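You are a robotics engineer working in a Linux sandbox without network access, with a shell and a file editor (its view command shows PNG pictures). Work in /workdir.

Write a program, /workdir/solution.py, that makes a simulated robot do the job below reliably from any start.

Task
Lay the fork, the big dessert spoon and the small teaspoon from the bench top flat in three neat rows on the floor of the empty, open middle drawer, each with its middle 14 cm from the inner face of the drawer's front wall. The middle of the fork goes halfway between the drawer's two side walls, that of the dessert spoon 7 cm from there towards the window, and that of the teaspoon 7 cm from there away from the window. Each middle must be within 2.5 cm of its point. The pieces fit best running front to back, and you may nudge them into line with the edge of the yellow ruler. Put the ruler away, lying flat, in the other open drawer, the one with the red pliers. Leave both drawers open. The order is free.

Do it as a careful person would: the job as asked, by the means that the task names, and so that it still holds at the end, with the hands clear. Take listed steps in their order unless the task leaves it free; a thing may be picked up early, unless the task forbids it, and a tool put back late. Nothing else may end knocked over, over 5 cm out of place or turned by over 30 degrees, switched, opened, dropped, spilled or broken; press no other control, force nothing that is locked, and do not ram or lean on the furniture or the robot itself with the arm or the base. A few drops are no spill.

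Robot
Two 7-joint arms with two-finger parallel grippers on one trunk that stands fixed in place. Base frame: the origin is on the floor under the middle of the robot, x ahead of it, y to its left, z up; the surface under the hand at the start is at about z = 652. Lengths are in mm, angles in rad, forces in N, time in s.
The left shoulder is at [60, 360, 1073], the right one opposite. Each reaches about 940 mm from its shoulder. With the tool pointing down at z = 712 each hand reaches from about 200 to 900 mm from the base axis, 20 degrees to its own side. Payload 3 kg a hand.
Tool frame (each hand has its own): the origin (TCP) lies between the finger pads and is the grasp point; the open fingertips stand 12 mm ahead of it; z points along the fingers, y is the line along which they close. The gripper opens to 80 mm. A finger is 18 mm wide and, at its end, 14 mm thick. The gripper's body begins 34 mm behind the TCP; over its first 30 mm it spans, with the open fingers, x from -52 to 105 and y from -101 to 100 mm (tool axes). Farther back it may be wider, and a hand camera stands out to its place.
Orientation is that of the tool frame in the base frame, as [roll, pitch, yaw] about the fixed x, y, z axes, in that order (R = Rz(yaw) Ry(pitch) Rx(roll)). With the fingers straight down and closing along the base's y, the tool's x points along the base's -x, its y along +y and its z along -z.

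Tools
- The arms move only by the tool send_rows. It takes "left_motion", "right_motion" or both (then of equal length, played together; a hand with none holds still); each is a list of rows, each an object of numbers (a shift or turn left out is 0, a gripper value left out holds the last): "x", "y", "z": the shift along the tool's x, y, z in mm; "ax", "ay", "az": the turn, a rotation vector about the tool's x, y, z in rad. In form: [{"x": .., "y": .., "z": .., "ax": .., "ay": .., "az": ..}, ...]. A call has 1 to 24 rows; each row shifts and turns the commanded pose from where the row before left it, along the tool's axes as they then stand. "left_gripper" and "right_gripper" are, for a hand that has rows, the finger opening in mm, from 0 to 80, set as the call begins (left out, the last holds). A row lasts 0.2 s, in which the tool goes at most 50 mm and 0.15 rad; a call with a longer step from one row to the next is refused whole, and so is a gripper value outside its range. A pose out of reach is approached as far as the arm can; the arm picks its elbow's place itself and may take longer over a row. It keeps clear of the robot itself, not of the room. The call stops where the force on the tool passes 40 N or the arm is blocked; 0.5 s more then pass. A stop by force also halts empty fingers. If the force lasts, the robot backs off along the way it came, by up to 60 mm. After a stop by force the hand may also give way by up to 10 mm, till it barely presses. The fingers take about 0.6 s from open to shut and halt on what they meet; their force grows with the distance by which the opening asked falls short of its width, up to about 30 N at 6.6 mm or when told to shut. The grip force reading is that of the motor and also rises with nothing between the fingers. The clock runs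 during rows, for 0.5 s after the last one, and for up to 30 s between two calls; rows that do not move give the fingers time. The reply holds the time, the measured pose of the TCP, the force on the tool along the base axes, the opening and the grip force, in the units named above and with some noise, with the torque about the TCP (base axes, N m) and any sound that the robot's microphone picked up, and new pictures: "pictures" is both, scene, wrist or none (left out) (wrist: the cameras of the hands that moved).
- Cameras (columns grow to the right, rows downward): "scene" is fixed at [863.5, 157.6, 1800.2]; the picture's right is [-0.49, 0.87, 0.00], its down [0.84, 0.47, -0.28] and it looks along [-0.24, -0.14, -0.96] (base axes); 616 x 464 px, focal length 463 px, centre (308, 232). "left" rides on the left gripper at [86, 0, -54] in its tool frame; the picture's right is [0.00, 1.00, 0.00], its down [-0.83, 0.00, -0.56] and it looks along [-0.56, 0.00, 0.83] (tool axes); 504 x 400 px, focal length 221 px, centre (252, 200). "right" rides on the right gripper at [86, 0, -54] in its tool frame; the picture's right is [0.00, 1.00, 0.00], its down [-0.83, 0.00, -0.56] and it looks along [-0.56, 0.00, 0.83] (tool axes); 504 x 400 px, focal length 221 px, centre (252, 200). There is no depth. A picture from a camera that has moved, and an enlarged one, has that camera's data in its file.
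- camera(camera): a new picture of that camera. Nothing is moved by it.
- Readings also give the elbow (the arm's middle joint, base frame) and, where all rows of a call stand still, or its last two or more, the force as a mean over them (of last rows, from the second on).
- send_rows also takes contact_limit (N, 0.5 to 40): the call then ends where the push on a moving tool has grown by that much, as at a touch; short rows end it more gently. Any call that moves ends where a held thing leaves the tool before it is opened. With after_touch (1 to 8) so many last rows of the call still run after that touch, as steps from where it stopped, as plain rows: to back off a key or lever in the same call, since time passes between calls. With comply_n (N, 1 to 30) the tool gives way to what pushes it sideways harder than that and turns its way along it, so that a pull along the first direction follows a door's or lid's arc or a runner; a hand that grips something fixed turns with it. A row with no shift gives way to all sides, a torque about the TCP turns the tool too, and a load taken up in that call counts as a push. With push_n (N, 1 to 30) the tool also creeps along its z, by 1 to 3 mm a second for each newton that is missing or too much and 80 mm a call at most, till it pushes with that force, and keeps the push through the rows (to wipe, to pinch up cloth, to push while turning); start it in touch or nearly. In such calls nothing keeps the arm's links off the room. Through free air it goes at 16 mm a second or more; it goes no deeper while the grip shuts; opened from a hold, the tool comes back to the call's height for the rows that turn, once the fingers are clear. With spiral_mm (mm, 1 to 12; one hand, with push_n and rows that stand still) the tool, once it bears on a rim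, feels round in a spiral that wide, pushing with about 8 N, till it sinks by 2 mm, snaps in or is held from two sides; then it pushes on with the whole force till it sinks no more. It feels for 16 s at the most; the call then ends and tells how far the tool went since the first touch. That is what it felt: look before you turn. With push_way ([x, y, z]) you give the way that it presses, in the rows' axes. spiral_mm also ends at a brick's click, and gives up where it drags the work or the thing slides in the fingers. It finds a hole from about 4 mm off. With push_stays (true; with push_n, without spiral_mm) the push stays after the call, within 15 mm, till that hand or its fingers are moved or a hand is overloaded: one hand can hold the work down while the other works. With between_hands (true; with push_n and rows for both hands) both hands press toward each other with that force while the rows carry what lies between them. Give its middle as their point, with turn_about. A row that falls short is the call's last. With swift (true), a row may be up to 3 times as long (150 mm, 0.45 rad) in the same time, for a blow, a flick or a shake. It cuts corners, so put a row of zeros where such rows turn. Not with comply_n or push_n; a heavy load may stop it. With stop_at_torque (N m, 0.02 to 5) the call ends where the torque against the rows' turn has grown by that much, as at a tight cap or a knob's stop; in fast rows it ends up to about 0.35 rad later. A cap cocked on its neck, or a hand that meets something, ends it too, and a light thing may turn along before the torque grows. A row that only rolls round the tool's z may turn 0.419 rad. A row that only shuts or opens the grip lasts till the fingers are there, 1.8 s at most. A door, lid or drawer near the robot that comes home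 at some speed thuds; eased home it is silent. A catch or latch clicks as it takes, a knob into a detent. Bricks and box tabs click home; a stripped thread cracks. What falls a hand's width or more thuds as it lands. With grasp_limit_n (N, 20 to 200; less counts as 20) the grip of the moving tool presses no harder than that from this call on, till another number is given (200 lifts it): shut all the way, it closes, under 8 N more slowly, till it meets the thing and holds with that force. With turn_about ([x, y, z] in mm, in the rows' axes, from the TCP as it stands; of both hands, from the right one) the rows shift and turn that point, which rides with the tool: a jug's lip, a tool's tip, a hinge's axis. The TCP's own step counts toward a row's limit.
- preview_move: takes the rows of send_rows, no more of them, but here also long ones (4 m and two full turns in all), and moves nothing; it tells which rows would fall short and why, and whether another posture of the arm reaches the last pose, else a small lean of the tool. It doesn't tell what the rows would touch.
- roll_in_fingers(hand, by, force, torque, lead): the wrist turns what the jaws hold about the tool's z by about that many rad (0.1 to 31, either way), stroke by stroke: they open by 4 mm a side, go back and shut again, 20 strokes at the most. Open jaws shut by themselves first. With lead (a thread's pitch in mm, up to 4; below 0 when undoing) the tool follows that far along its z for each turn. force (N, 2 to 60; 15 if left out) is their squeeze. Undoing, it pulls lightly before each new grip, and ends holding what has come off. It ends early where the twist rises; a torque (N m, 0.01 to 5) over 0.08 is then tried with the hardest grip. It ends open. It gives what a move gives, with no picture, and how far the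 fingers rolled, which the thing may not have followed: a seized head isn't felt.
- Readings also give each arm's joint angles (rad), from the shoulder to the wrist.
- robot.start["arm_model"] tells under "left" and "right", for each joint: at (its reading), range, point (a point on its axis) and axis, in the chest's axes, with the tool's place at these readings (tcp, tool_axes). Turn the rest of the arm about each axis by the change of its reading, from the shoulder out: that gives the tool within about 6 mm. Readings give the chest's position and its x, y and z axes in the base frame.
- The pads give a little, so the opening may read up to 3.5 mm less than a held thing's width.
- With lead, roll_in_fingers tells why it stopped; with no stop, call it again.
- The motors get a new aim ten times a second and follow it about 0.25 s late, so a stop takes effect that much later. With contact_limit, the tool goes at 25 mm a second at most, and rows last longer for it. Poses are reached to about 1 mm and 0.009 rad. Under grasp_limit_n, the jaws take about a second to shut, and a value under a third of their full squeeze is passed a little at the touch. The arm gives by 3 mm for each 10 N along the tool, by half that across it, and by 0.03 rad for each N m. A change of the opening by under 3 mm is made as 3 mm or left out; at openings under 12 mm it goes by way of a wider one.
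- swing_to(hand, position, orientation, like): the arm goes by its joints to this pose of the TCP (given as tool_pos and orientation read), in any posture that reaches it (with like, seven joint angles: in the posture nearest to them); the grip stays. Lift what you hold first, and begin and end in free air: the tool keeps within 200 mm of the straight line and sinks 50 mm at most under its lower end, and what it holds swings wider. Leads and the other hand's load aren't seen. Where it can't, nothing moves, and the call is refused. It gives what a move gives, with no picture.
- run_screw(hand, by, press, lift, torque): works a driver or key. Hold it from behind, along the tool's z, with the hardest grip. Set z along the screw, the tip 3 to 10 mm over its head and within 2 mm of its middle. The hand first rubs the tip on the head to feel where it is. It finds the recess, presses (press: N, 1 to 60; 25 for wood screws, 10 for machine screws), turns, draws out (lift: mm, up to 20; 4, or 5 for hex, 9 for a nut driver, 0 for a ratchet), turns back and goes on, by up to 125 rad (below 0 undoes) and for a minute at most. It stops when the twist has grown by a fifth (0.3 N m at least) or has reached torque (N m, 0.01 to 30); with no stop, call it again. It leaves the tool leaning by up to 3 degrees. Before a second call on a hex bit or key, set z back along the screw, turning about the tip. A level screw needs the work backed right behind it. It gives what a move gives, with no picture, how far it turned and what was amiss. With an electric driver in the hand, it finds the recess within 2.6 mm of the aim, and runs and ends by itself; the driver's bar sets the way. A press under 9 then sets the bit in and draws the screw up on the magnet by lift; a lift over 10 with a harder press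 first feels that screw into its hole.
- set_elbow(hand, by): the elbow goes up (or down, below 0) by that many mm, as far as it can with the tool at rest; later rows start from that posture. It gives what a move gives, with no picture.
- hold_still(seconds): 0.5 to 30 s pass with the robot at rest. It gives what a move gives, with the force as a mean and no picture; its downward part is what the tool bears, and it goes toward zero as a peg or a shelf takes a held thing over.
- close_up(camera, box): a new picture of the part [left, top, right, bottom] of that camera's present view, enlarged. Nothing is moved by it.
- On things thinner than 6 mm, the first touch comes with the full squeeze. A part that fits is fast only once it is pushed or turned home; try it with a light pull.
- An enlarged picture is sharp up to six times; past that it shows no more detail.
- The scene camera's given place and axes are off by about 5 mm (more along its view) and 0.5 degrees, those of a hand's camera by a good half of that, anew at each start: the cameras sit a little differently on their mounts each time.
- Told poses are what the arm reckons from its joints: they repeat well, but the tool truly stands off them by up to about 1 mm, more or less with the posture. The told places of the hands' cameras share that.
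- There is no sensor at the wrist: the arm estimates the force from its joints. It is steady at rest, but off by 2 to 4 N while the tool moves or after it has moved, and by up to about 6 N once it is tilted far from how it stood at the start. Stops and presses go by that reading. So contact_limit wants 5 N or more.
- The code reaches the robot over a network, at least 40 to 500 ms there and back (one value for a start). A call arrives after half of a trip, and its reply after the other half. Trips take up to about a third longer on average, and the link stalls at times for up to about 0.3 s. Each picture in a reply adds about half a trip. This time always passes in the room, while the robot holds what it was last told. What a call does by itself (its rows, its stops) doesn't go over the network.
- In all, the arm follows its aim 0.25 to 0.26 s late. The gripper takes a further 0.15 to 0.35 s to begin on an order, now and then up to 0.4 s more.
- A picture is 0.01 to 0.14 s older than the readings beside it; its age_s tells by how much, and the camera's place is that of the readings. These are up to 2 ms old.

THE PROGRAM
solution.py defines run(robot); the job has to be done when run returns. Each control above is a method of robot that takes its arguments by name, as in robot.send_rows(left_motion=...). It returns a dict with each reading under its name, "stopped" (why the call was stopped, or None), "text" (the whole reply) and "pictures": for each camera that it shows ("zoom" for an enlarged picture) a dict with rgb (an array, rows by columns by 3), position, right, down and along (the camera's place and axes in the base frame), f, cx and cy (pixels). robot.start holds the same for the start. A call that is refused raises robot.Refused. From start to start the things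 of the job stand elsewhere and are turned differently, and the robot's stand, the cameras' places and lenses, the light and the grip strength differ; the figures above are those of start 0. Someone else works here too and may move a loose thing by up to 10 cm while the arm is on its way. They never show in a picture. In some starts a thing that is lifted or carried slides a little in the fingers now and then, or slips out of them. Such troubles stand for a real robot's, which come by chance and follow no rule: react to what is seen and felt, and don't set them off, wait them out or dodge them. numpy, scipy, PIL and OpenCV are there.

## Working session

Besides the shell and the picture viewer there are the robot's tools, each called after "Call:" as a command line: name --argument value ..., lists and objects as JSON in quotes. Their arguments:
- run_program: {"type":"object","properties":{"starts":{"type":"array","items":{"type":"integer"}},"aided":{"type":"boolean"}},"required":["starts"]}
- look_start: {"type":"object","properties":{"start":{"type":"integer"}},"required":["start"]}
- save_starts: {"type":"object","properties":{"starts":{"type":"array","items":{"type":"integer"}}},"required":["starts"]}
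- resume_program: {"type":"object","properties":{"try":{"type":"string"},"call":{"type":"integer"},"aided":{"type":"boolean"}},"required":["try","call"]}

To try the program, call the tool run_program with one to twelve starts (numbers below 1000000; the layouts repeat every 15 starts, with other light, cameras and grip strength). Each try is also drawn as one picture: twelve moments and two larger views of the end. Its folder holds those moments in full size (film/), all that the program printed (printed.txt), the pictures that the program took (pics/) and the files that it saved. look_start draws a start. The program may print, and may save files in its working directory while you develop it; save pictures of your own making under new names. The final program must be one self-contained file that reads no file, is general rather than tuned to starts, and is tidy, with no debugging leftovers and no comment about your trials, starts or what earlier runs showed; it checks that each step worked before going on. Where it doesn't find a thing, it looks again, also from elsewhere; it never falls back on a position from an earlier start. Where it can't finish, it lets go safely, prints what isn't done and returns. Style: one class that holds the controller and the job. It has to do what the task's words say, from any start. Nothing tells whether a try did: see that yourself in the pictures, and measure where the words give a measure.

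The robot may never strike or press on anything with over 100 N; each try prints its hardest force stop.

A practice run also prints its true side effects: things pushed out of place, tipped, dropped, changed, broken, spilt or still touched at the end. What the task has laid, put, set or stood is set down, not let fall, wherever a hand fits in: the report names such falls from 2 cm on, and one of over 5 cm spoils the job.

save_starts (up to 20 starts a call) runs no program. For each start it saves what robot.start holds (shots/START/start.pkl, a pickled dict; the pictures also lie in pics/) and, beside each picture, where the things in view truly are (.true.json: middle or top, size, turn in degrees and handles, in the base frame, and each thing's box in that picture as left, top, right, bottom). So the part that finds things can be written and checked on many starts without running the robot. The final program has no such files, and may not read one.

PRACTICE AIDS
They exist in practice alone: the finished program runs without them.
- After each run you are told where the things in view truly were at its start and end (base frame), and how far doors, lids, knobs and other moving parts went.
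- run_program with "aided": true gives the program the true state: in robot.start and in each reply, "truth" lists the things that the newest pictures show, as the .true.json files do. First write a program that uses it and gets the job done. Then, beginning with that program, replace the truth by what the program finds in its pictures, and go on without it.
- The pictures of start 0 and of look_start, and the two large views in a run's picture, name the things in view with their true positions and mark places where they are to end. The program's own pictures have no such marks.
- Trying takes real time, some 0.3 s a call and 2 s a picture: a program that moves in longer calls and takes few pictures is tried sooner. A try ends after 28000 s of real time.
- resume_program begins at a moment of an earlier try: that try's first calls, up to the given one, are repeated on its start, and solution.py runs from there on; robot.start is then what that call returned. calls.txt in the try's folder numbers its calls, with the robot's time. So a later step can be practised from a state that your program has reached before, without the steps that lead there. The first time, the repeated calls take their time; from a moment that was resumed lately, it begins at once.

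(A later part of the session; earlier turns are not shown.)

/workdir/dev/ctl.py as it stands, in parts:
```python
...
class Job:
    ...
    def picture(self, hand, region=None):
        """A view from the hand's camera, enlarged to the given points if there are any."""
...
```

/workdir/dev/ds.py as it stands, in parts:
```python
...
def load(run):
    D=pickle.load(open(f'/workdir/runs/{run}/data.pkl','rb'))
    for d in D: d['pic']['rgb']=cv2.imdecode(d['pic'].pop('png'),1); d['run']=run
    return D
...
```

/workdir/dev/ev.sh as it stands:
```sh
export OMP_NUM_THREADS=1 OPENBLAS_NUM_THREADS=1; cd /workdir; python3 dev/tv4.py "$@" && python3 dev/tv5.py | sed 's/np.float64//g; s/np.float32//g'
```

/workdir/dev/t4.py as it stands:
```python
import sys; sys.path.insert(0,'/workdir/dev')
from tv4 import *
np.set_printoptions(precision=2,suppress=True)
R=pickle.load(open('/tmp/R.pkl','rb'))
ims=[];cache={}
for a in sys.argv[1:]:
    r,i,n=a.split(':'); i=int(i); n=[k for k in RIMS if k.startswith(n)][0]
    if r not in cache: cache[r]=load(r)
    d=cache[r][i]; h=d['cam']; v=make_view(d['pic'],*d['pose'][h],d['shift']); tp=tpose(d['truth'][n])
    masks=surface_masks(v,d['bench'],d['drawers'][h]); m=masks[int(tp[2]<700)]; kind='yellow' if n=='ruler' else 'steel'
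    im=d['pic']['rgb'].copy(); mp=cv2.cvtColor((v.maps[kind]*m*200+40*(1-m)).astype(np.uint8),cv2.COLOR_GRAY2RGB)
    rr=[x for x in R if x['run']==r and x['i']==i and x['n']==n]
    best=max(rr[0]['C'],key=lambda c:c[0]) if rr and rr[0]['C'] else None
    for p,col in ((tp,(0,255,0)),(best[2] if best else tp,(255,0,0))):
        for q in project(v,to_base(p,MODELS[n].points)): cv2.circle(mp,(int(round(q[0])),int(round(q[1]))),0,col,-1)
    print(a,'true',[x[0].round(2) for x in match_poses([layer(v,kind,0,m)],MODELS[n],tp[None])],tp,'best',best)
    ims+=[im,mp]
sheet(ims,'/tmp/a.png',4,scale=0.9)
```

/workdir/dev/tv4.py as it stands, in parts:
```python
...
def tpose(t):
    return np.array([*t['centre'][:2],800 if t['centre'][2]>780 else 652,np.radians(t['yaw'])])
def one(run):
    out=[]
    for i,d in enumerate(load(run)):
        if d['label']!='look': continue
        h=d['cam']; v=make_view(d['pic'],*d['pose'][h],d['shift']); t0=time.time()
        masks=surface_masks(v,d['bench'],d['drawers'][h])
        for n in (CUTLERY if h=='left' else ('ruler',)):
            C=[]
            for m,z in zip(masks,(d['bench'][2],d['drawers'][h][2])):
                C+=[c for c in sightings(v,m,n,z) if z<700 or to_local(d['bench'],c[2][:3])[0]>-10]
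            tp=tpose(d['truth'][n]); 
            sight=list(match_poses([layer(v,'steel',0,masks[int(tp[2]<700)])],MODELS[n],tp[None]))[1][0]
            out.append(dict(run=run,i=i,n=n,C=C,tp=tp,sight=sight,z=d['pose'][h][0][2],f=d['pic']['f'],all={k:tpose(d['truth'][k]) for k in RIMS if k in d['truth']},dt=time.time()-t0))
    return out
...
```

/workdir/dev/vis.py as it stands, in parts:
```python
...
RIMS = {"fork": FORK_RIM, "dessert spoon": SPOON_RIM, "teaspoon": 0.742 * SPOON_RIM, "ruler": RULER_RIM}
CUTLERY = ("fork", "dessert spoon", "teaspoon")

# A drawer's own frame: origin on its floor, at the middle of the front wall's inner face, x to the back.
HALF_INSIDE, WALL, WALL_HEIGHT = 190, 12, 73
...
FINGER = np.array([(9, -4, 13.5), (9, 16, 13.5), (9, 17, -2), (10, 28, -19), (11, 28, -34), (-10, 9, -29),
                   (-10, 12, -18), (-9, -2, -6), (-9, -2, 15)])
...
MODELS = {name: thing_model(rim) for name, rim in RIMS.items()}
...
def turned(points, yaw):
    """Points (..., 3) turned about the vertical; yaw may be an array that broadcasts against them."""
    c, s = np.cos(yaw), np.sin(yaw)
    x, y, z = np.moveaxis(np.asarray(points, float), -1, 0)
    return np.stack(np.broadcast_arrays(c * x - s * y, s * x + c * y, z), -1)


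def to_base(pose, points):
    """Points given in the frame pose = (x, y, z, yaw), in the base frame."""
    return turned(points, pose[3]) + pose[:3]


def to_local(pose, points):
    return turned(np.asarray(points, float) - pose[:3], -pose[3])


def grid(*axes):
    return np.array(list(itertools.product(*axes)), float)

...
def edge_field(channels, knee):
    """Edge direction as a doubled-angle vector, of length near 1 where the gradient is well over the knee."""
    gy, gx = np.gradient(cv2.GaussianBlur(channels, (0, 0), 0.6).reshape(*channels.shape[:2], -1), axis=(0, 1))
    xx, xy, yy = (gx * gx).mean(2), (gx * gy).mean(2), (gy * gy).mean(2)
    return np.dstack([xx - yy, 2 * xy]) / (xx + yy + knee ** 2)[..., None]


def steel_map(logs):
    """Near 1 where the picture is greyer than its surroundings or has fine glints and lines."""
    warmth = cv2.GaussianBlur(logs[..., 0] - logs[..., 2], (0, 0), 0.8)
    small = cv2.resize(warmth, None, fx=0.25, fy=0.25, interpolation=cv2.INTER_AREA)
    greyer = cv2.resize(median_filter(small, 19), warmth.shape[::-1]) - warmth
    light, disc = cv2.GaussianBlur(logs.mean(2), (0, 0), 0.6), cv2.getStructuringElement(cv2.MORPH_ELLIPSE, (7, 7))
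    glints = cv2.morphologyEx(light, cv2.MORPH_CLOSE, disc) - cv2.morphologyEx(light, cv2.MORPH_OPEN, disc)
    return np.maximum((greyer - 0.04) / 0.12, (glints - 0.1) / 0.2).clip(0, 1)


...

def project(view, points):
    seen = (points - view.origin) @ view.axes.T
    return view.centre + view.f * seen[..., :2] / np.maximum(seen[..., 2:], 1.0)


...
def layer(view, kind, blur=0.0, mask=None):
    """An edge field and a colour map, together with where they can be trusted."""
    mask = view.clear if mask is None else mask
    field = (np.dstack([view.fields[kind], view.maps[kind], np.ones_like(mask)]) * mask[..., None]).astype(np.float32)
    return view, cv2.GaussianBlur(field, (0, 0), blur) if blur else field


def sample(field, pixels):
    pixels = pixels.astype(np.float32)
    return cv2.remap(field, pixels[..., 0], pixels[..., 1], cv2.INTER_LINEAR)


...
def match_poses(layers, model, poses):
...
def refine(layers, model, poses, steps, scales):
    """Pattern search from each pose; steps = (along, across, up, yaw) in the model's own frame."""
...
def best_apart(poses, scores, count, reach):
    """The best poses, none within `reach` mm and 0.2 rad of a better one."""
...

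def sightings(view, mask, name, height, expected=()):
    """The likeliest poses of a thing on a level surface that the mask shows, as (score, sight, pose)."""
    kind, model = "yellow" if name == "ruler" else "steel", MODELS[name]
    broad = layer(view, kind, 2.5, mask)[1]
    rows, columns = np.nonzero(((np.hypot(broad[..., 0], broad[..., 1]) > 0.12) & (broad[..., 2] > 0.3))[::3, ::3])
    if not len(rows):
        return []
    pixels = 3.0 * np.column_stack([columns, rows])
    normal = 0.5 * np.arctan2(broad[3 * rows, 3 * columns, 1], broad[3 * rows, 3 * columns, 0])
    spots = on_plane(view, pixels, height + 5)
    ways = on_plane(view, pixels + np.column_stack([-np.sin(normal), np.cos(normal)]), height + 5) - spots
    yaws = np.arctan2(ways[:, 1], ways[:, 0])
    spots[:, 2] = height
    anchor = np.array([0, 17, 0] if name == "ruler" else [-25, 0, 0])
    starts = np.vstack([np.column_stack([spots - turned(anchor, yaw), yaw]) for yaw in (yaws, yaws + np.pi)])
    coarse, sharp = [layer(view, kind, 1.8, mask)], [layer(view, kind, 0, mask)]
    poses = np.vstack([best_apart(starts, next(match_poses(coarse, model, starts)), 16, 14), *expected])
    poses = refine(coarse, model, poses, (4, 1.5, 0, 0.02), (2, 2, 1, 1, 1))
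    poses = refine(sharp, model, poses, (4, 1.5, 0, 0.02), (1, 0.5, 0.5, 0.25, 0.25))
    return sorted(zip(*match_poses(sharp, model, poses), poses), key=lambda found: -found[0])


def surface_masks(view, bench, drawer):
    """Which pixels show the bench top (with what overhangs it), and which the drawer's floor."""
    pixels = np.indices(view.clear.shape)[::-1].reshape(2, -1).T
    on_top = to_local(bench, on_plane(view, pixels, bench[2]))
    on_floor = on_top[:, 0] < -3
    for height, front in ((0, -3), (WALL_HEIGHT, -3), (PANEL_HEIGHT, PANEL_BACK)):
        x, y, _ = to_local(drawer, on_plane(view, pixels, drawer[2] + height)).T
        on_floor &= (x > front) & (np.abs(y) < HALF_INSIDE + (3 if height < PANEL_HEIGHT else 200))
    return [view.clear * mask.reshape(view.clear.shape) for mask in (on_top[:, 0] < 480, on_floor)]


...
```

View /tmp/a.png

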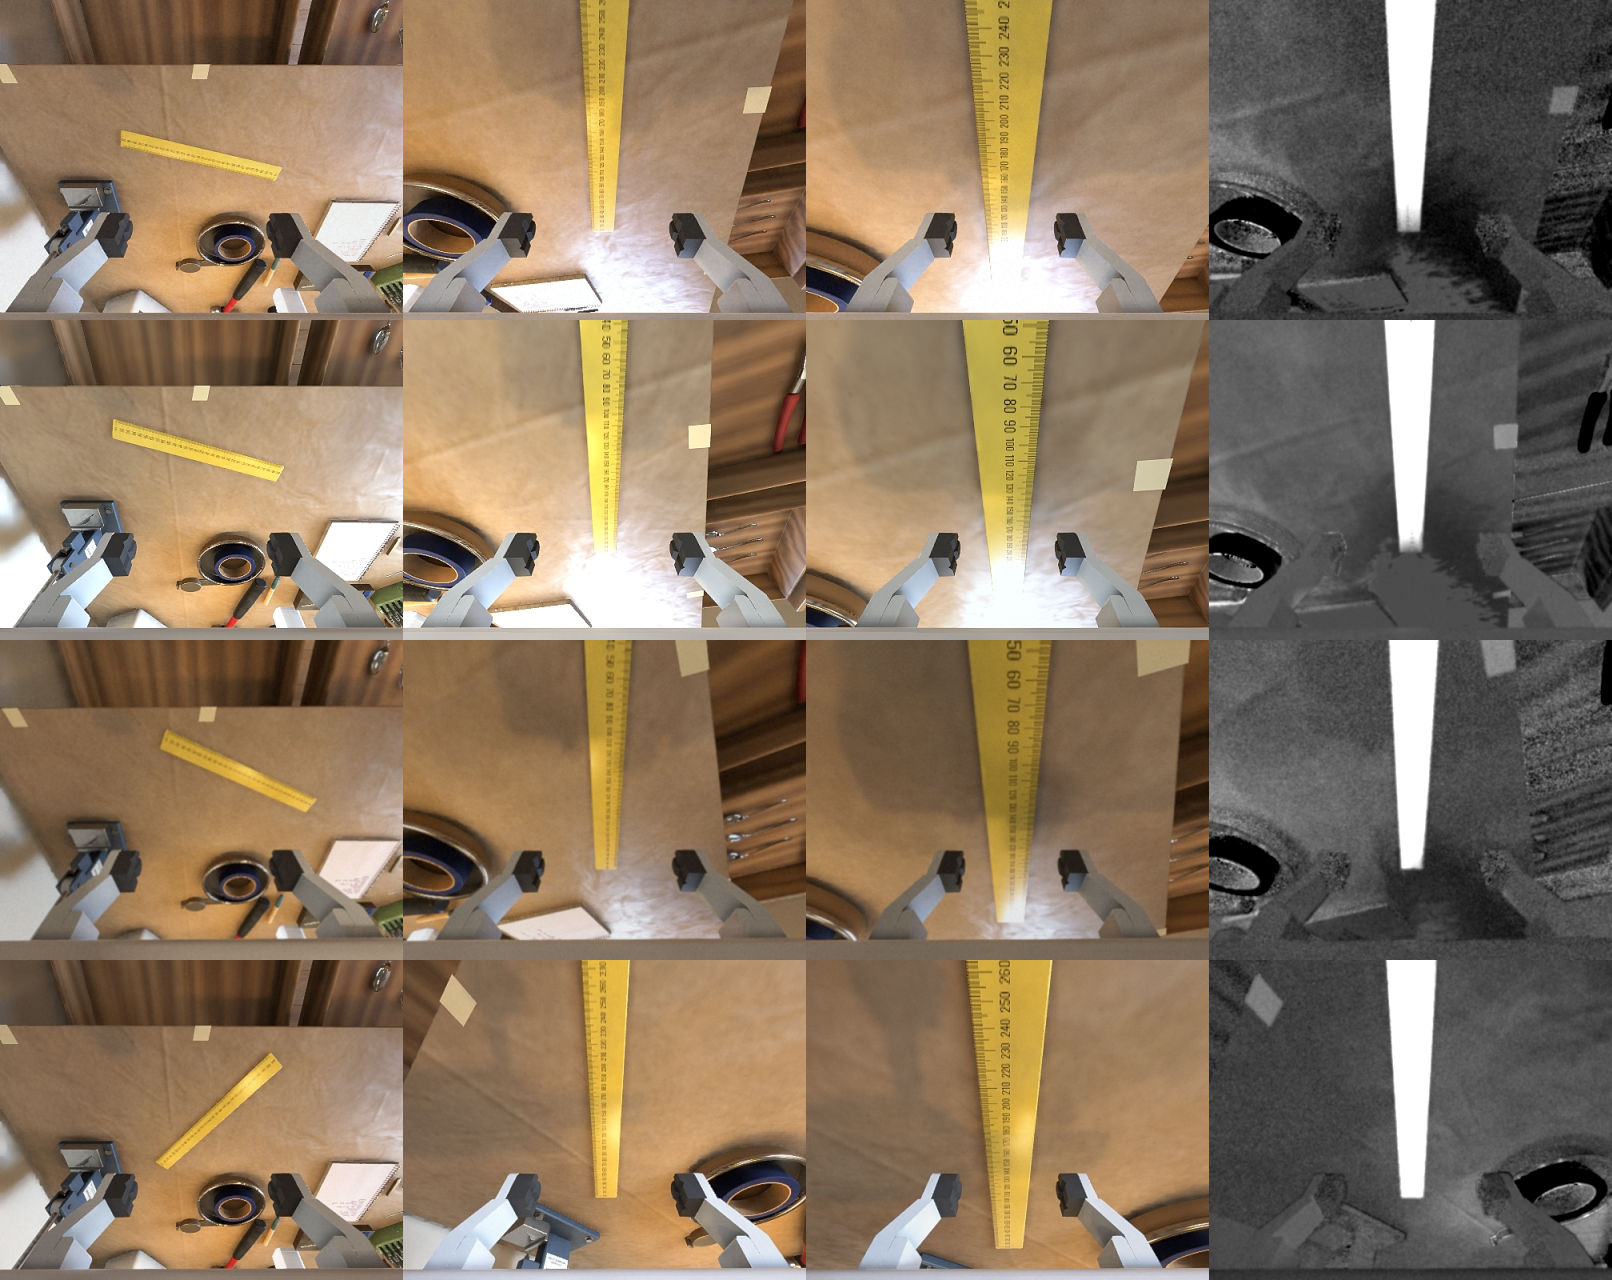

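```bash
cd /workdir && python3 - <<'E'
s=open('dev/vis.py').read()
old=s[s.index('def steel_map('):s.index('def project(')]
new='''def steel_map(logs, clear):
    """Near 1 where the picture is greyer than its surroundings or has fine glints and lines."""
    warmth = cv2.GaussianBlur(logs[..., 0] - logs[..., 2], (0, 0), 0.8)
    ground = np.where(clear > 0, warmth, np.median(warmth[clear > 0]))
    ground = median_filter(cv2.resize(ground, None, fx=0.2, fy=0.2, interpolation=cv2.INTER_AREA), 21)
    greyer = cv2.resize(ground, warmth.shape[::-1]) - warmth
    light, disc = cv2.GaussianBlur(logs.mean(2), (0, 0), 0.6), cv2.getStructuringElement(cv2.MORPH_ELLIPSE, (7, 7))
    glints = cv2.morphologyEx(light, cv2.MORPH_CLOSE, disc) - cv2.morphologyEx(light, cv2.MORPH_OPEN, disc)
    return np.maximum((greyer - 0.04) / 0.12, (glints - 0.1) / 0.2).clip(0, 1)


def make_view(picture, tcp, axes, opening, camera_shift):
    """A hand camera's picture with its edge fields, colour maps and the mask of what the hand leaves in sight."""
    view = SimpleNamespace(
        origin=picture["position"] + axes @ camera_shift, f=picture["f"],
        axes=np.array([picture["right"], picture["down"], picture["along"]]),
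        centre=np.array([picture["cx"], picture["cy"]]) - 0.5, tcp=tcp, tool_axes=axes, opening=opening,
        clear=np.ones(picture["rgb"].shape[:2], np.float32))
    for side in (1, -1):
        finger = (FINGER + [0, opening / 2, 0]) * [1, side, 1]
        cv2.fillPoly(view.clear, [project(view, tcp + finger @ axes.T).round().astype(np.int32)], 0)
    view.clear[int(project(view, tcp + axes @ [20, 0, -33.2])[1]):] = 0
    logs = np.log(picture["rgb"].astype(np.float32) + 12)
    red, green, blue = np.moveaxis(cv2.GaussianBlur(logs, (0, 0), 0.8), 2, 0)
    yellow = (green - blue) - 1.3 * np.abs(red - green)
    view.red = (red - green) - 1.3 * np.abs(green - blue) > 0.45
    view.cues = {"wood": np.dstack([edge_field(logs, 0.03), np.zeros_like(yellow)]),
                 "steel": np.dstack([edge_field(logs, 0.06), steel_map(logs, view.clear)]),
                 "yellow": np.dstack([edge_field(yellow, 0.05), ((yellow - 0.12) / 0.2).clip(0, 1)])}
    return view


'''
s=s.replace(old,new)
s=s.replace("np.dstack([view.fields[kind], view.maps[kind], np.ones_like(mask)])","np.dstack([view.cues[kind], np.ones_like(mask)])")
old=s[s.index('def sightings('):s.index('def surface_masks(')]
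new='''def rough_poses(view, field, model, height):
    """Poses on a level surface at which a thing's shape fits the colour map, seen from straight above."""
    pitch, half = 3.0, int(model.points[:, 0].max() / 3.0) + 6
    spots = grid(view.origin[0] + pitch * np.arange(-60, 150), view.origin[1] + pitch * np.arange(-140, 140), [height])
    plan = cv2.GaussianBlur(sample(field, project(view, spots.reshape(210, 280, 3) + [0, 0, 6]))[..., 2], (0, 0), 0.8)
    probes = model.probes[:, :3] + model.probes[:, 6:] * np.cross([0, 0, 1], model.probes[:, 3:6])
    weights = (model.inner / model.inner.sum(0) - model.outer / model.outer.sum(0)).mean(1)
    yaws, fits = np.linspace(-np.pi, np.pi, 72, endpoint=False), []
    for yaw in yaws:
        kernel = np.zeros((2 * half + 1, 2 * half + 1), np.float32)
        np.add.at(kernel, tuple((turned(probes, yaw)[:, :2] / pitch).round().astype(int).T + half), weights)
        fits.append(cv2.filter2D(plan, -1, kernel, borderType=cv2.BORDER_CONSTANT).ravel())
    scores = np.max(fits, axis=0)
    return np.column_stack([spots, yaws[np.argmax(fits, axis=0)]])[scores > 0.15], scores[scores > 0.15]


def sightings(view, mask, name, height, allowed):
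    """The likeliest poses of a thing on a level surface that the mask shows, as (score, sight, pose)."""
    model, (coarse, sharp) = MODELS[name], ([layer(view, CUES[name], blur, mask)] for blur in (1.8, 0))
    poses, scores = rough_poses(*sharp[0], model, height)
    poses = best_apart(poses[allowed(poses)], scores[allowed(poses)], 10, 25)
    if not len(poses):
        return []
    poses = refine(coarse, model, poses, (4, 1.5, 0, 0.02), (2, 1, 1, 1))
    poses = refine(sharp, model, poses, (4, 1.5, 0, 0.02), (1, 0.5, 0.5, 0.25, 0.25))
    return list(zip(*match_poses(sharp, model, poses), poses))


def track(view, mask, name, expected):
    """From close by: a thing's pose, mended sideways, its score, and how much better it fits if slid lengthwise."""
    model, (coarse, sharp) = MODELS[name], ([layer(view, CUES[name], blur, mask)] for blur in (1.8, 0))
    steps = grid([0], np.arange(-8, 8.1, 1.0), [0], np.arange(-0.08, 0.081, 0.02))
    poses = np.column_stack([to_base(expected, steps[:, :3]), expected[3] + steps[:, 3]])
    poses = poses[[next(match_poses(coarse, model, poses)).argmax()]]
    pose = refine(sharp, model, poses, (0, 1, 0, 0.01), (1, 0.5, 0.5, 0.25))[0]
    slides = np.arange(-110, 111, 5.0)
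    poses = np.column_stack([to_base(pose, np.outer(slides, [1, 0, 0])), np.full(len(slides), pose[3])])
    scores = next(match_poses(sharp, model, poses))
    score = scores[np.abs(slides) <= 5].max()
    return pose, score, scores[np.abs(slides) > 20].max() - score


'''
s=s.replace(old,new)
s=s.replace('CUTLERY = ("fork", "dessert spoon", "teaspoon")\n','CUTLERY = ("fork", "dessert spoon", "teaspoon")\nCUES = {"fork": "steel", "dessert spoon": "steel", "teaspoon": "steel", "ruler": "yellow"}\n')
open('dev/vis.py','w').write(s)
s=open('dev/tv4.py').read()
s=s.replace("if d['label']!='look': continue","if d['label']!='look' or not (d['pose'][d['cam']][0][2]>960 or d['pic']['f']>300): continue")
s=s.replace("[c for c in sightings(v,m,n,z) if z<700 or to_local(d['bench'],c[2][:3])[0]>-10]","sightings(v,m,n,z,lambda P:(z<700)|(np.abs(to_local(d['bench'],P[:,:3])[:,0]-145)<155))")
open('dev/tv4.py','w').write(s)
E
sed -i 's/v.maps\[kind\]/v.cues[kind][...,2]/' dev/t4.py
cat > dev/tv6.py <<'E'
import sys; sys.path.insert(0,'/workdir/dev')
from tv4 import *
import collections
np.set_printoptions(precision=2,suppress=True,linewidth=200)
def two(run):
    out=[]; rng=np.random.default_rng(0)
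    for i,d in enumerate(load(run)):
        h=d['cam']; p=d['pose'][h][0]
        if d['label']!='look' or not (830<p[2]<865 or p[2]<720): continue
        n=min((CUTLERY if h=='left' else ('ruler',)),key=lambda n:np.linalg.norm(np.array(d['truth'][n]['centre'])-p))
        tp=tpose(d['truth'][n])
        if np.hypot(*(tp[:2]-p[:2]))>40: continue
        v=make_view(d['pic'],*d['pose'][h],d['shift']); m=surface_masks(v,d['bench'],d['drawers'][h])[int(tp[2]<700)]
        tp[2]+=d['bench'][2]-800
        for kind,sh in [('same',[rng.normal()*3,rng.normal()*3,0])]*1+[('along',[a,0,0]) for a in (-90,-60,-35,35,60,90)]+[('side',[rng.normal()*30,a,0]) for a in (-30,-16,16,30)]:
            e=np.array([*to_base(tp,sh),tp[3]+rng.normal()*0.015]); q,s,g=track(v,m,n,e)
            out.append((n,kind,s,g,to_local(tp,q[:3])[1],np.degrees(q[3]-tp[3]),run,i))
    return out
if __name__=='__main__':
    runs=sys.argv[1:] or [r.split('/')[-2] for r in glob.glob('/workdir/runs/006*/data.pkl')]
    with Pool(2) as p: R=sum(p.map(two,runs),[])
    G=collections.defaultdict(list)
    for r in R: G[r[:2]].append(r[2:])
    for k in sorted(G):
        a=np.array([g[:4] for g in G[k]]); print(f'{k[0]:14s}{k[1]:6s}',len(a),'score',np.percentile(a[:,0],[0,10,50,90,100]),'gain',np.percentile(a[:,1],[0,10,50,90,100]),*(['lat',np.abs(a[:,2]).max().round(1),'yaw',np.abs(a[:,3]).max().round(1),min(G[k])[4:]] if k[1]=='same' else []))
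E
time sh dev/ev.sh; OMP_NUM_THREADS=1 python3 dev/tv6.py
```

```text
dessert spoon drawerview  24 score [0.8  0.85 0.91] along [-0.65  2.51] across [-0.65  2.73] yaw 0.9 ('006_start12', 25)
dessert spoon over        12 score [0.78 0.79 0.85] along [2.   4.32] across [1.89 3.16] yaw 0.6 ('006_start0', 4)
fork          drawerview  36 score [0.85 0.87 0.91] along [-0.19  3.64] across [-0.38  2.55] yaw 1.4 ('006_start12', 11)
fork          over        12 score [0.73 0.74 0.83] along [-0.86  4.04] across [1.11 2.51] yaw 1.4 ('006_start6', 4)
ruler         drawerview  14 score [0.79 0.79 0.92] along [-0.28  3.37] across [-0.29  2.27] yaw 0.9 ('006_start7', 32)
ruler         over        12 score [0.8  0.84 0.96] along [0.26 2.61] across [0.   2.94] yaw 0.9 ('006_start7', 26)
teaspoon      drawerview  12 score [0.77 0.78 0.85] along [-0.5  3.5] across [0.13 1.68] yaw 0.9 ('006_start14', 25)
teaspoon      over        12 score [0.63 0.73 0.77] along [1.61 5.24] across [-0.28  3.38] yaw 1.1 ('006_start4', 4)
false, on nothing
((0.58), (1.0), 'teaspoon', [], '006_start5', 4, 'over', array([907.93, 185.62, 802.48,  -1.58]))
((0.55), (0.37), 'teaspoon', [], '006_start0', 4, 'over', array([578.9 ,  58.78, 652.52,  -3.22]))
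((0.54), (0.38), 'teaspoon', [], '006_start0', 4, 'over', array([609.86,  58.15, 652.52,   0.05]))
((0.53), (0.28), 'dessert spoon', [], '006_start0', 4, 'over', array([629.81,  59.08, 652.52,   0.07]))
((0.52), (1.0), 'teaspoon', [], '006_start5', 4, 'over', array([907.71, 186.57, 802.48,   1.58]))
((0.52), (1.0), 'teaspoon', [], '006_start7', 4, 'over', array([911.06, 129.17, 802.48,  -1.54]))
((0.52), (0.63), 'dessert spoon', [], '006_start0', 4, 'over', array([647.84, 505.28, 800.52,   1.54]))
((0.52), (1.0), 'dessert spoon', [], '006_start4', 4, 'over', array([911.53, 313.85, 794.52,   3.03]))
false, on other
((0.74), (1.0), 'fork', ['dessert spoon'], '006_start6', 18, 'drawerview', array([528.23, 273.48, 651.52,   0.01]))
((0.74), (1.0), 'fork', ['dessert spoon'], '006_start6', 18, 'drawerview', array([528.34, 273.54, 651.52,   0.01]))
((0.73), (1.0), 'fork', ['dessert spoon'], '006_start9', 18, 'drawerview', array([473.11, 214.93, 650.52,  -0.01]))
((0.73), (1.0), 'fork', ['dessert spoon'], '006_start9', 18, 'drawerview', array([473.11, 215.17, 650.52,  -0.01]))
((0.73), (1.0), 'fork', ['dessert spoon'], '006_start4', 18, 'drawerview', array([524.48, 269.07, 646.52,  -0.01]))
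((0.73), (1.0), 'fork', ['dessert spoon'], '006_start4', 18, 'drawerview', array([524.56, 268.96, 646.52,  -0.01]))
false, on self
((0.62), (0.93), 'ruler', ['ruler'], '006_start5', 33, 'drawerview', array([ 520.87, -264.86,  654.48,   -1.58]))
((0.62), (0.93), 'ruler', ['ruler'], '006_start0', 33, 'drawerview', array([ 519.1 , -257.6 ,  652.52,   -1.58]))
((0.62), (0.93), 'ruler', ['ruler'], '006_start14', 33, 'drawerview', array([ 473.97, -272.1 ,  650.48,    1.57]))
((0.62), (0.93), 'ruler', ['ruler'], '006_start13', 41, 'drawerview', array([ 520.05, -170.54,  649.52,    1.57]))
((0.62), (0.93), 'ruler', ['ruler'], '006_start13', 41, 'drawerview', array([ 520.05, -258.54,  649.52,   -1.57]))
((0.61), (0.93), 'ruler', ['ruler'], '006_start2', 33, 'drawerview', array([ 519.5 , -217.29,  652.52,    1.58]))
time 1.437568980820325
dessert spoon along  72 score [0.11 0.15 0.28 0.38 0.46] gain [-0.05  0.02  0.16  0.33  0.52]
dessert spoon same   12 score [0.53 0.54 0.63 0.73 0.75] gain [-0.34 -0.33 -0.27 -0.17 -0.16] lat 2.5 yaw 3.0 ('006_start0', 13)
dessert spoon side   48 score [0.   0.07 0.13 0.18 0.25] gain [-0.1  -0.06  0.02  0.26  0.33]
fork          along  78 score [0.17 0.26 0.36 0.43 0.48] gain [-0.12 -0.07  0.02  0.15  0.29]
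fork          same   13 score [0.43 0.48 0.53 0.59 0.59] gain [-0.2  -0.19 -0.12 -0.02  0.04] lat 1.9 yaw 1.5 ('006_start7', 6)
fork          side   52 score [-0.06 -0.02  0.09  0.16  0.2 ] gain [-0.02  0.04  0.12  0.23  0.28]
ruler         along  84 score [0.28 0.44 0.54 0.67 0.73] gain [-0.04  0.07  0.21  0.28  0.35]
ruler         same   14 score [0.42 0.45 0.78 0.81 0.83] gain [-0.21 -0.12 -0.06  0.12  0.13] lat 1.1 yaw 0.7 ('006_start0', 28)
ruler         side   56 score [-0.03 -0.    0.18  0.41  0.49] gain [-0.14 -0.05  0.06  0.15  0.2 ]
teaspoon      along  72 score [0.1  0.15 0.21 0.26 0.33] gain [-0.02  0.03  0.38  0.56  0.69]
teaspoon      same   12 score [0.63 0.71 0.77 0.88 0.88] gain [-0.59 -0.58 -0.51 -0.42 -0.27] lat 1.2 yaw 2.2 ('006_start4', 20)
teaspoon      side   48 score [-0.02  0.05  0.1   0.16  0.25] gain [-0.03 -0.01  0.04  0.09  0.15]
real	0m47.219s
user	1m29.244s
sys	0m1.623s
```

```bash
cd /workdir && ls dev && sed -n 1,400p dev/vis.py | sed -n '25,75p;195,310p'; grep -h -E "^[0-9]+ (bench|drawer|red|camera)" runs/006_start*/log.txt | awk '{k=$2; if($2=="drawer"||$2=="red"||$2=="camera")k=$2" "$3; a[k]=a[k]" "$NF} END{for(k in a)print k,a[k]}'
```

```text
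aid1.py
base.py
ctl.py
ds.py
e1.py
e2.py
ev.sh
geo.py
mont.py
prof.py
prof2.py
solution_aided_v1.py
t1.py
t2.py
t3.py
t4.py
t5.py
t6.py
tv.py
tv2.py
tv3.py
tv4.py
tv5.py
tv6.py
vis.py
vis_v1.py
x1.py
PANEL_FRONT, PANEL_BACK, PANEL_HALF, PANEL_HEIGHT = -31, -11, 208, 103
BENCH_HEIGHT, BENCH_THICKNESS, FLOOR_UNDER_BENCH = 800, 43, 148

# One finger in the tool frame, y counted outward from its gripping face: the pad's edge, the whole silhouette.
PAD_EDGES = [[(9, 0, 11.3), (9, 9, 11.3), (9, 9, -3.7), (-9, 8.6, -3.5), (-9, 0, -3.5), (-9, 0, 2.5)],
             [(9, 9, 11.3), (9, 13.8, 11.3), (9, 13.8, -3.8)]]
FINGER = np.array([(9, -4, 13.5), (9, 16, 13.5), (9, 17, -2), (10, 28, -19), (11, 28, -34), (-10, 9, -29),
                   (-10, 12, -18), (-9, -2, -6), (-9, -2, 15)])


def polyline(corners, pitch):
    """Points about `pitch` apart along a chain of corners, and the direction at each."""
    points, ways = [], []
    for a, b in zip(corners[:-1], corners[1:]):
        a, b = np.array(a, float), np.array(b, float)
        length = np.linalg.norm(b - a)
        n = max(1, round(length / pitch))
        points += [a + (b - a) * (k + 0.5) / n for k in range(n)]
        ways += [(b - a) / length] * n
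    return np.array(points), np.array(ways)


def edge_model(chains, pitch):
    points, ways = (np.vstack(part) for part in zip(*(polyline(chain, pitch) for chain in chains)))
    return SimpleNamespace(points=points, ways=ways, probes=None)


def thing_model(rim):
    """A thing's outline, with probes (point, way, gap) inside and outside its two ends and its four stretches."""
    model = edge_model([rim, rim[::-1] * [1, -1, 1]], 5)
    length = rim[-1, 0]
    inside = [(*(point * [1, share, 1]), *way, -1.0 * (abs(share) > 0)) for share in (0, 0.8)
              for point, way in zip(model.points, model.ways) if share or point[1] > 0]
    beside = [(*point, *way, gap) for gap in (4, 7.5) for point, way in zip(model.points, model.ways)]
    beyond = [(end[0], side, end[2], 0, -np.sign(end[0]), 0, gap)
              for end in rim[[0, -1]] for gap in (2.5, 5, 10) for side in (-3, 0, 3)]
    model.probes = np.array(inside + beside + beyond)
    kind = np.repeat([0, 1, 2], [len(inside), len(beside), len(beyond)])
    along = model.probes[:, 0]
    stretches = [np.clip(along / length * 2 + 2, 0, 3).astype(int) == k for k in range(4)]
    ends = [end * along > length - 10 for end in (-1, 1)]
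    model.inner = np.float32([part & (kind == 0) for part in stretches + ends]).T
    model.outer = np.float32([part & (kind == 1) for part in stretches] + [part & (kind == 2) for part in ends]).T
    return model


def drawer_model():
    across = [[(x, -half, z), (x, half, z)] for x, half, z in
              [(PANEL_FRONT, PANEL_HALF, PANEL_HEIGHT), (PANEL_BACK, PANEL_HALF, PANEL_HEIGHT),
               (PANEL_BACK, HALF_INSIDE, WALL_HEIGHT), (0, HALF_INSIDE, 0)]]
    side = [[(0, HALF_INSIDE + WALL, WALL_HEIGHT), (230, HALF_INSIDE + WALL, WALL_HEIGHT)],
    found = sample(field, project(view, points))
    inner, outer = ((found[..., 2] @ part + 0.1 * unseen * part.sum(0)) / (found[..., 3] @ part + 0.1 * part.sum(0))
                    for part, unseen in ((model.inner, 0.5), (model.outer, 0.15)))
    return 0.7 * (inner - outer).mean(1) + 0.3 * (inner - outer).min(1)


def match_poses(layers, model, poses):
    results = []
    for part in np.array_split(poses, 1 + len(poses) // 500):
        yaw = part[:, 3:]
        score, sight = match_edges(layers, turned(model.points, yaw) + part[:, None, :3], turned(model.ways, yaw))
        if model.probes is not None:
            score = 0.4 * score + 0.8 * match_area(*layers[0], model, part)
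        results.append((score, sight))
    return (np.concatenate(column) for column in zip(*results))


def refine(layers, model, poses, steps, scales):
    """Pattern search from each pose; steps = (along, across, up, yaw) in the model's own frame."""
    moves = grid(*[(0, -step, step) if step else (0,) for step in steps])
    for scale in scales:
        trials = np.repeat(poses[:, None], len(moves), 1)
        trials[..., :3] += turned(scale * moves[:, :3], poses[:, 3:])
        trials[..., 3] += scale * moves[:, 3]
        scores, _ = match_poses(layers, model, trials.reshape(-1, 4))
        poses = trials[np.arange(len(poses)), scores.reshape(len(poses), -1).argmax(1)]
    return poses


def best_apart(poses, scores, count, reach):
    """The best poses, none within `reach` mm and 0.2 rad of a better one."""
    poses, kept = poses[np.argsort(-scores)], []
    while len(poses) and len(kept) < count:
        kept.append(poses[0])
        poses = poses[(np.linalg.norm(poses[:, :2] - poses[0, :2], axis=1) > reach)
                      | (np.abs(wrap(poses[:, 3] - poses[0, 3])) > 0.2)]
    return np.array(kept)


def fit_furniture(views, model, starts, steps):
    """The pose of a piece of furniture that fits the views best, from a grid of starts, and its score."""
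    coarse, sharp = ([layer(view, "wood", blur) for view in views] for blur in (2.0, 0))
    scores, _ = match_poses(coarse, model, starts)
    poses = refine(coarse, model, best_apart(starts, scores, 12, 8), steps, (1, 1, 0.5))
    poses = refine(sharp, model, poses, steps, (0.5, 0.5, 0.25, 0.25, 0.12))
    scores, _ = match_poses(sharp, model, poses)
    return poses[scores.argmax()], scores.max()


def camera_offset(views):
    """Where a hand's camera truly sits, against its told place (tool axes), by where it sees the finger pads."""
    def score(shifts, blur):
        total = 0.0
        for view in views:
            pads = edge_model([(np.array(chain) + [0, view.opening / 2, 0]) * [1, side, 1]
                               for chain in PAD_EDGES for side in (1, -1)], 1.5)
            points = view.tcp + (pads.points - shifts[:, None]) @ view.tool_axes.T
            total += match_edges([layer(view, "steel", blur, np.ones_like(view.clear))], points,
                                 pads.ways @ view.tool_axes.T)[0]
        return total / len(views)

    shifts = grid(*[np.arange(-7, 7.1, 1.0)] * 3)
    shifts = shifts[score(shifts, 1.0).argmax()] + grid(*[np.arange(-1, 1.1, 0.25)] * 3)
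    scores = score(shifts, 0)
    return shifts[scores.argmax()], scores.max()


def rough_poses(view, field, model, height):
    """Poses on a level surface at which a thing's shape fits the colour map, seen from straight above."""
    pitch, half = 3.0, int(model.points[:, 0].max() / 3.0) + 6
    spots = grid(view.origin[0] + pitch * np.arange(-60, 150), view.origin[1] + pitch * np.arange(-140, 140), [height])
    plan = cv2.GaussianBlur(sample(field, project(view, spots.reshape(210, 280, 3) + [0, 0, 6]))[..., 2], (0, 0), 0.8)
    probes = model.probes[:, :3] + model.probes[:, 6:] * np.cross([0, 0, 1], model.probes[:, 3:6])
    weights = (model.inner / model.inner.sum(0) - model.outer / model.outer.sum(0)).mean(1)
    yaws, fits = np.linspace(-np.pi, np.pi, 72, endpoint=False), []
    for yaw in yaws:
        kernel = np.zeros((2 * half + 1, 2 * half + 1), np.float32)
        np.add.at(kernel, tuple((turned(probes, yaw)[:, :2] / pitch).round().astype(int).T + half), weights)
        fits.append(cv2.filter2D(plan, -1, kernel, borderType=cv2.BORDER_CONSTANT).ravel())
    scores = np.max(fits, axis=0)
    return np.column_stack([spots, yaws[np.argmax(fits, axis=0)]])[scores > 0.15], scores[scores > 0.15]


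def sightings(view, mask, name, height, allowed):
    """The likeliest poses of a thing on a level surface that the mask shows, as (score, sight, pose)."""
    model, (coarse, sharp) = MODELS[name], ([layer(view, CUES[name], blur, mask)] for blur in (1.8, 0))
    poses, scores = rough_poses(*sharp[0], model, height)
    poses = best_apart(poses[allowed(poses)], scores[allowed(poses)], 10, 25)
    if not len(poses):
        return []
    poses = refine(coarse, model, poses, (4, 1.5, 0, 0.02), (2, 1, 1, 1))
    poses = refine(sharp, model, poses, (4, 1.5, 0, 0.02), (1, 0.5, 0.5, 0.25, 0.25))
    return list(zip(*match_poses(sharp, model, poses), poses))


def track(view, mask, name, expected):
    """From close by: a thing's pose, mended sideways, its score, and how much better it fits if slid lengthwise."""
    model, (coarse, sharp) = MODELS[name], ([layer(view, CUES[name], blur, mask)] for blur in (1.8, 0))
    steps = grid([0], np.arange(-8, 8.1, 1.0), [0], np.arange(-0.08, 0.081, 0.02))
    poses = np.column_stack([to_base(expected, steps[:, :3]), expected[3] + steps[:, 3]])
    poses = poses[[next(match_poses(coarse, model, poses)).argmax()]]
    pose = refine(sharp, model, poses, (0, 1, 0, 0.01), (1, 0.5, 0.5, 0.25))[0]
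    slides = np.arange(-110, 111, 5.0)
    poses = np.column_stack([to_base(pose, np.outer(slides, [1, 0, 0])), np.full(len(slides), pose[3])])
    scores = next(match_poses(sharp, model, poses))
    score = scores[np.abs(slides) <= 5].max()
    return pose, score, scores[np.abs(slides) > 20].max() - score


def surface_masks(view, bench, drawer):
    """Which pixels show the bench top (with what overhangs it), and which the drawer's floor."""
    pixels = np.indices(view.clear.shape)[::-1].reshape(2, -1).T
    on_top = to_local(bench, on_plane(view, pixels, bench[2]))
    on_floor = on_top[:, 0] < -3
    for height, front in ((0, -3), (WALL_HEIGHT, -3), (PANEL_HEIGHT, PANEL_BACK)):
        x, y, _ = to_local(drawer, on_plane(view, pixels, drawer[2] + height)).T
drawer right  0.68 0.65 0.67 0.63 0.68 0.63 0.66 0.65 0.64 0.66 0.61 0.66
drawer left  0.64 0.67 0.66 0.68 0.66 0.61 0.71 0.67 0.66 0.69 0.64 0.65
bench  0.69 0.71 0.64 0.66 0.62 0.69 0.72 0.53 0.63 0.77 0.68 0.72
camera left  0.71 0.7 0.76 0.75 0.75 0.66 0.7 0.73 0.75 0.76 0.67 0.68
red right  622 512 616 421 563 635 607 548 589 642 646 635
red left  0 0 0 0 0 0 0 0 0 0 0 0
camera right  0.73 0.76 0.6 0.75 0.71 0.64 0.72 0.75 0.7 0.73 0.67 0.77
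```

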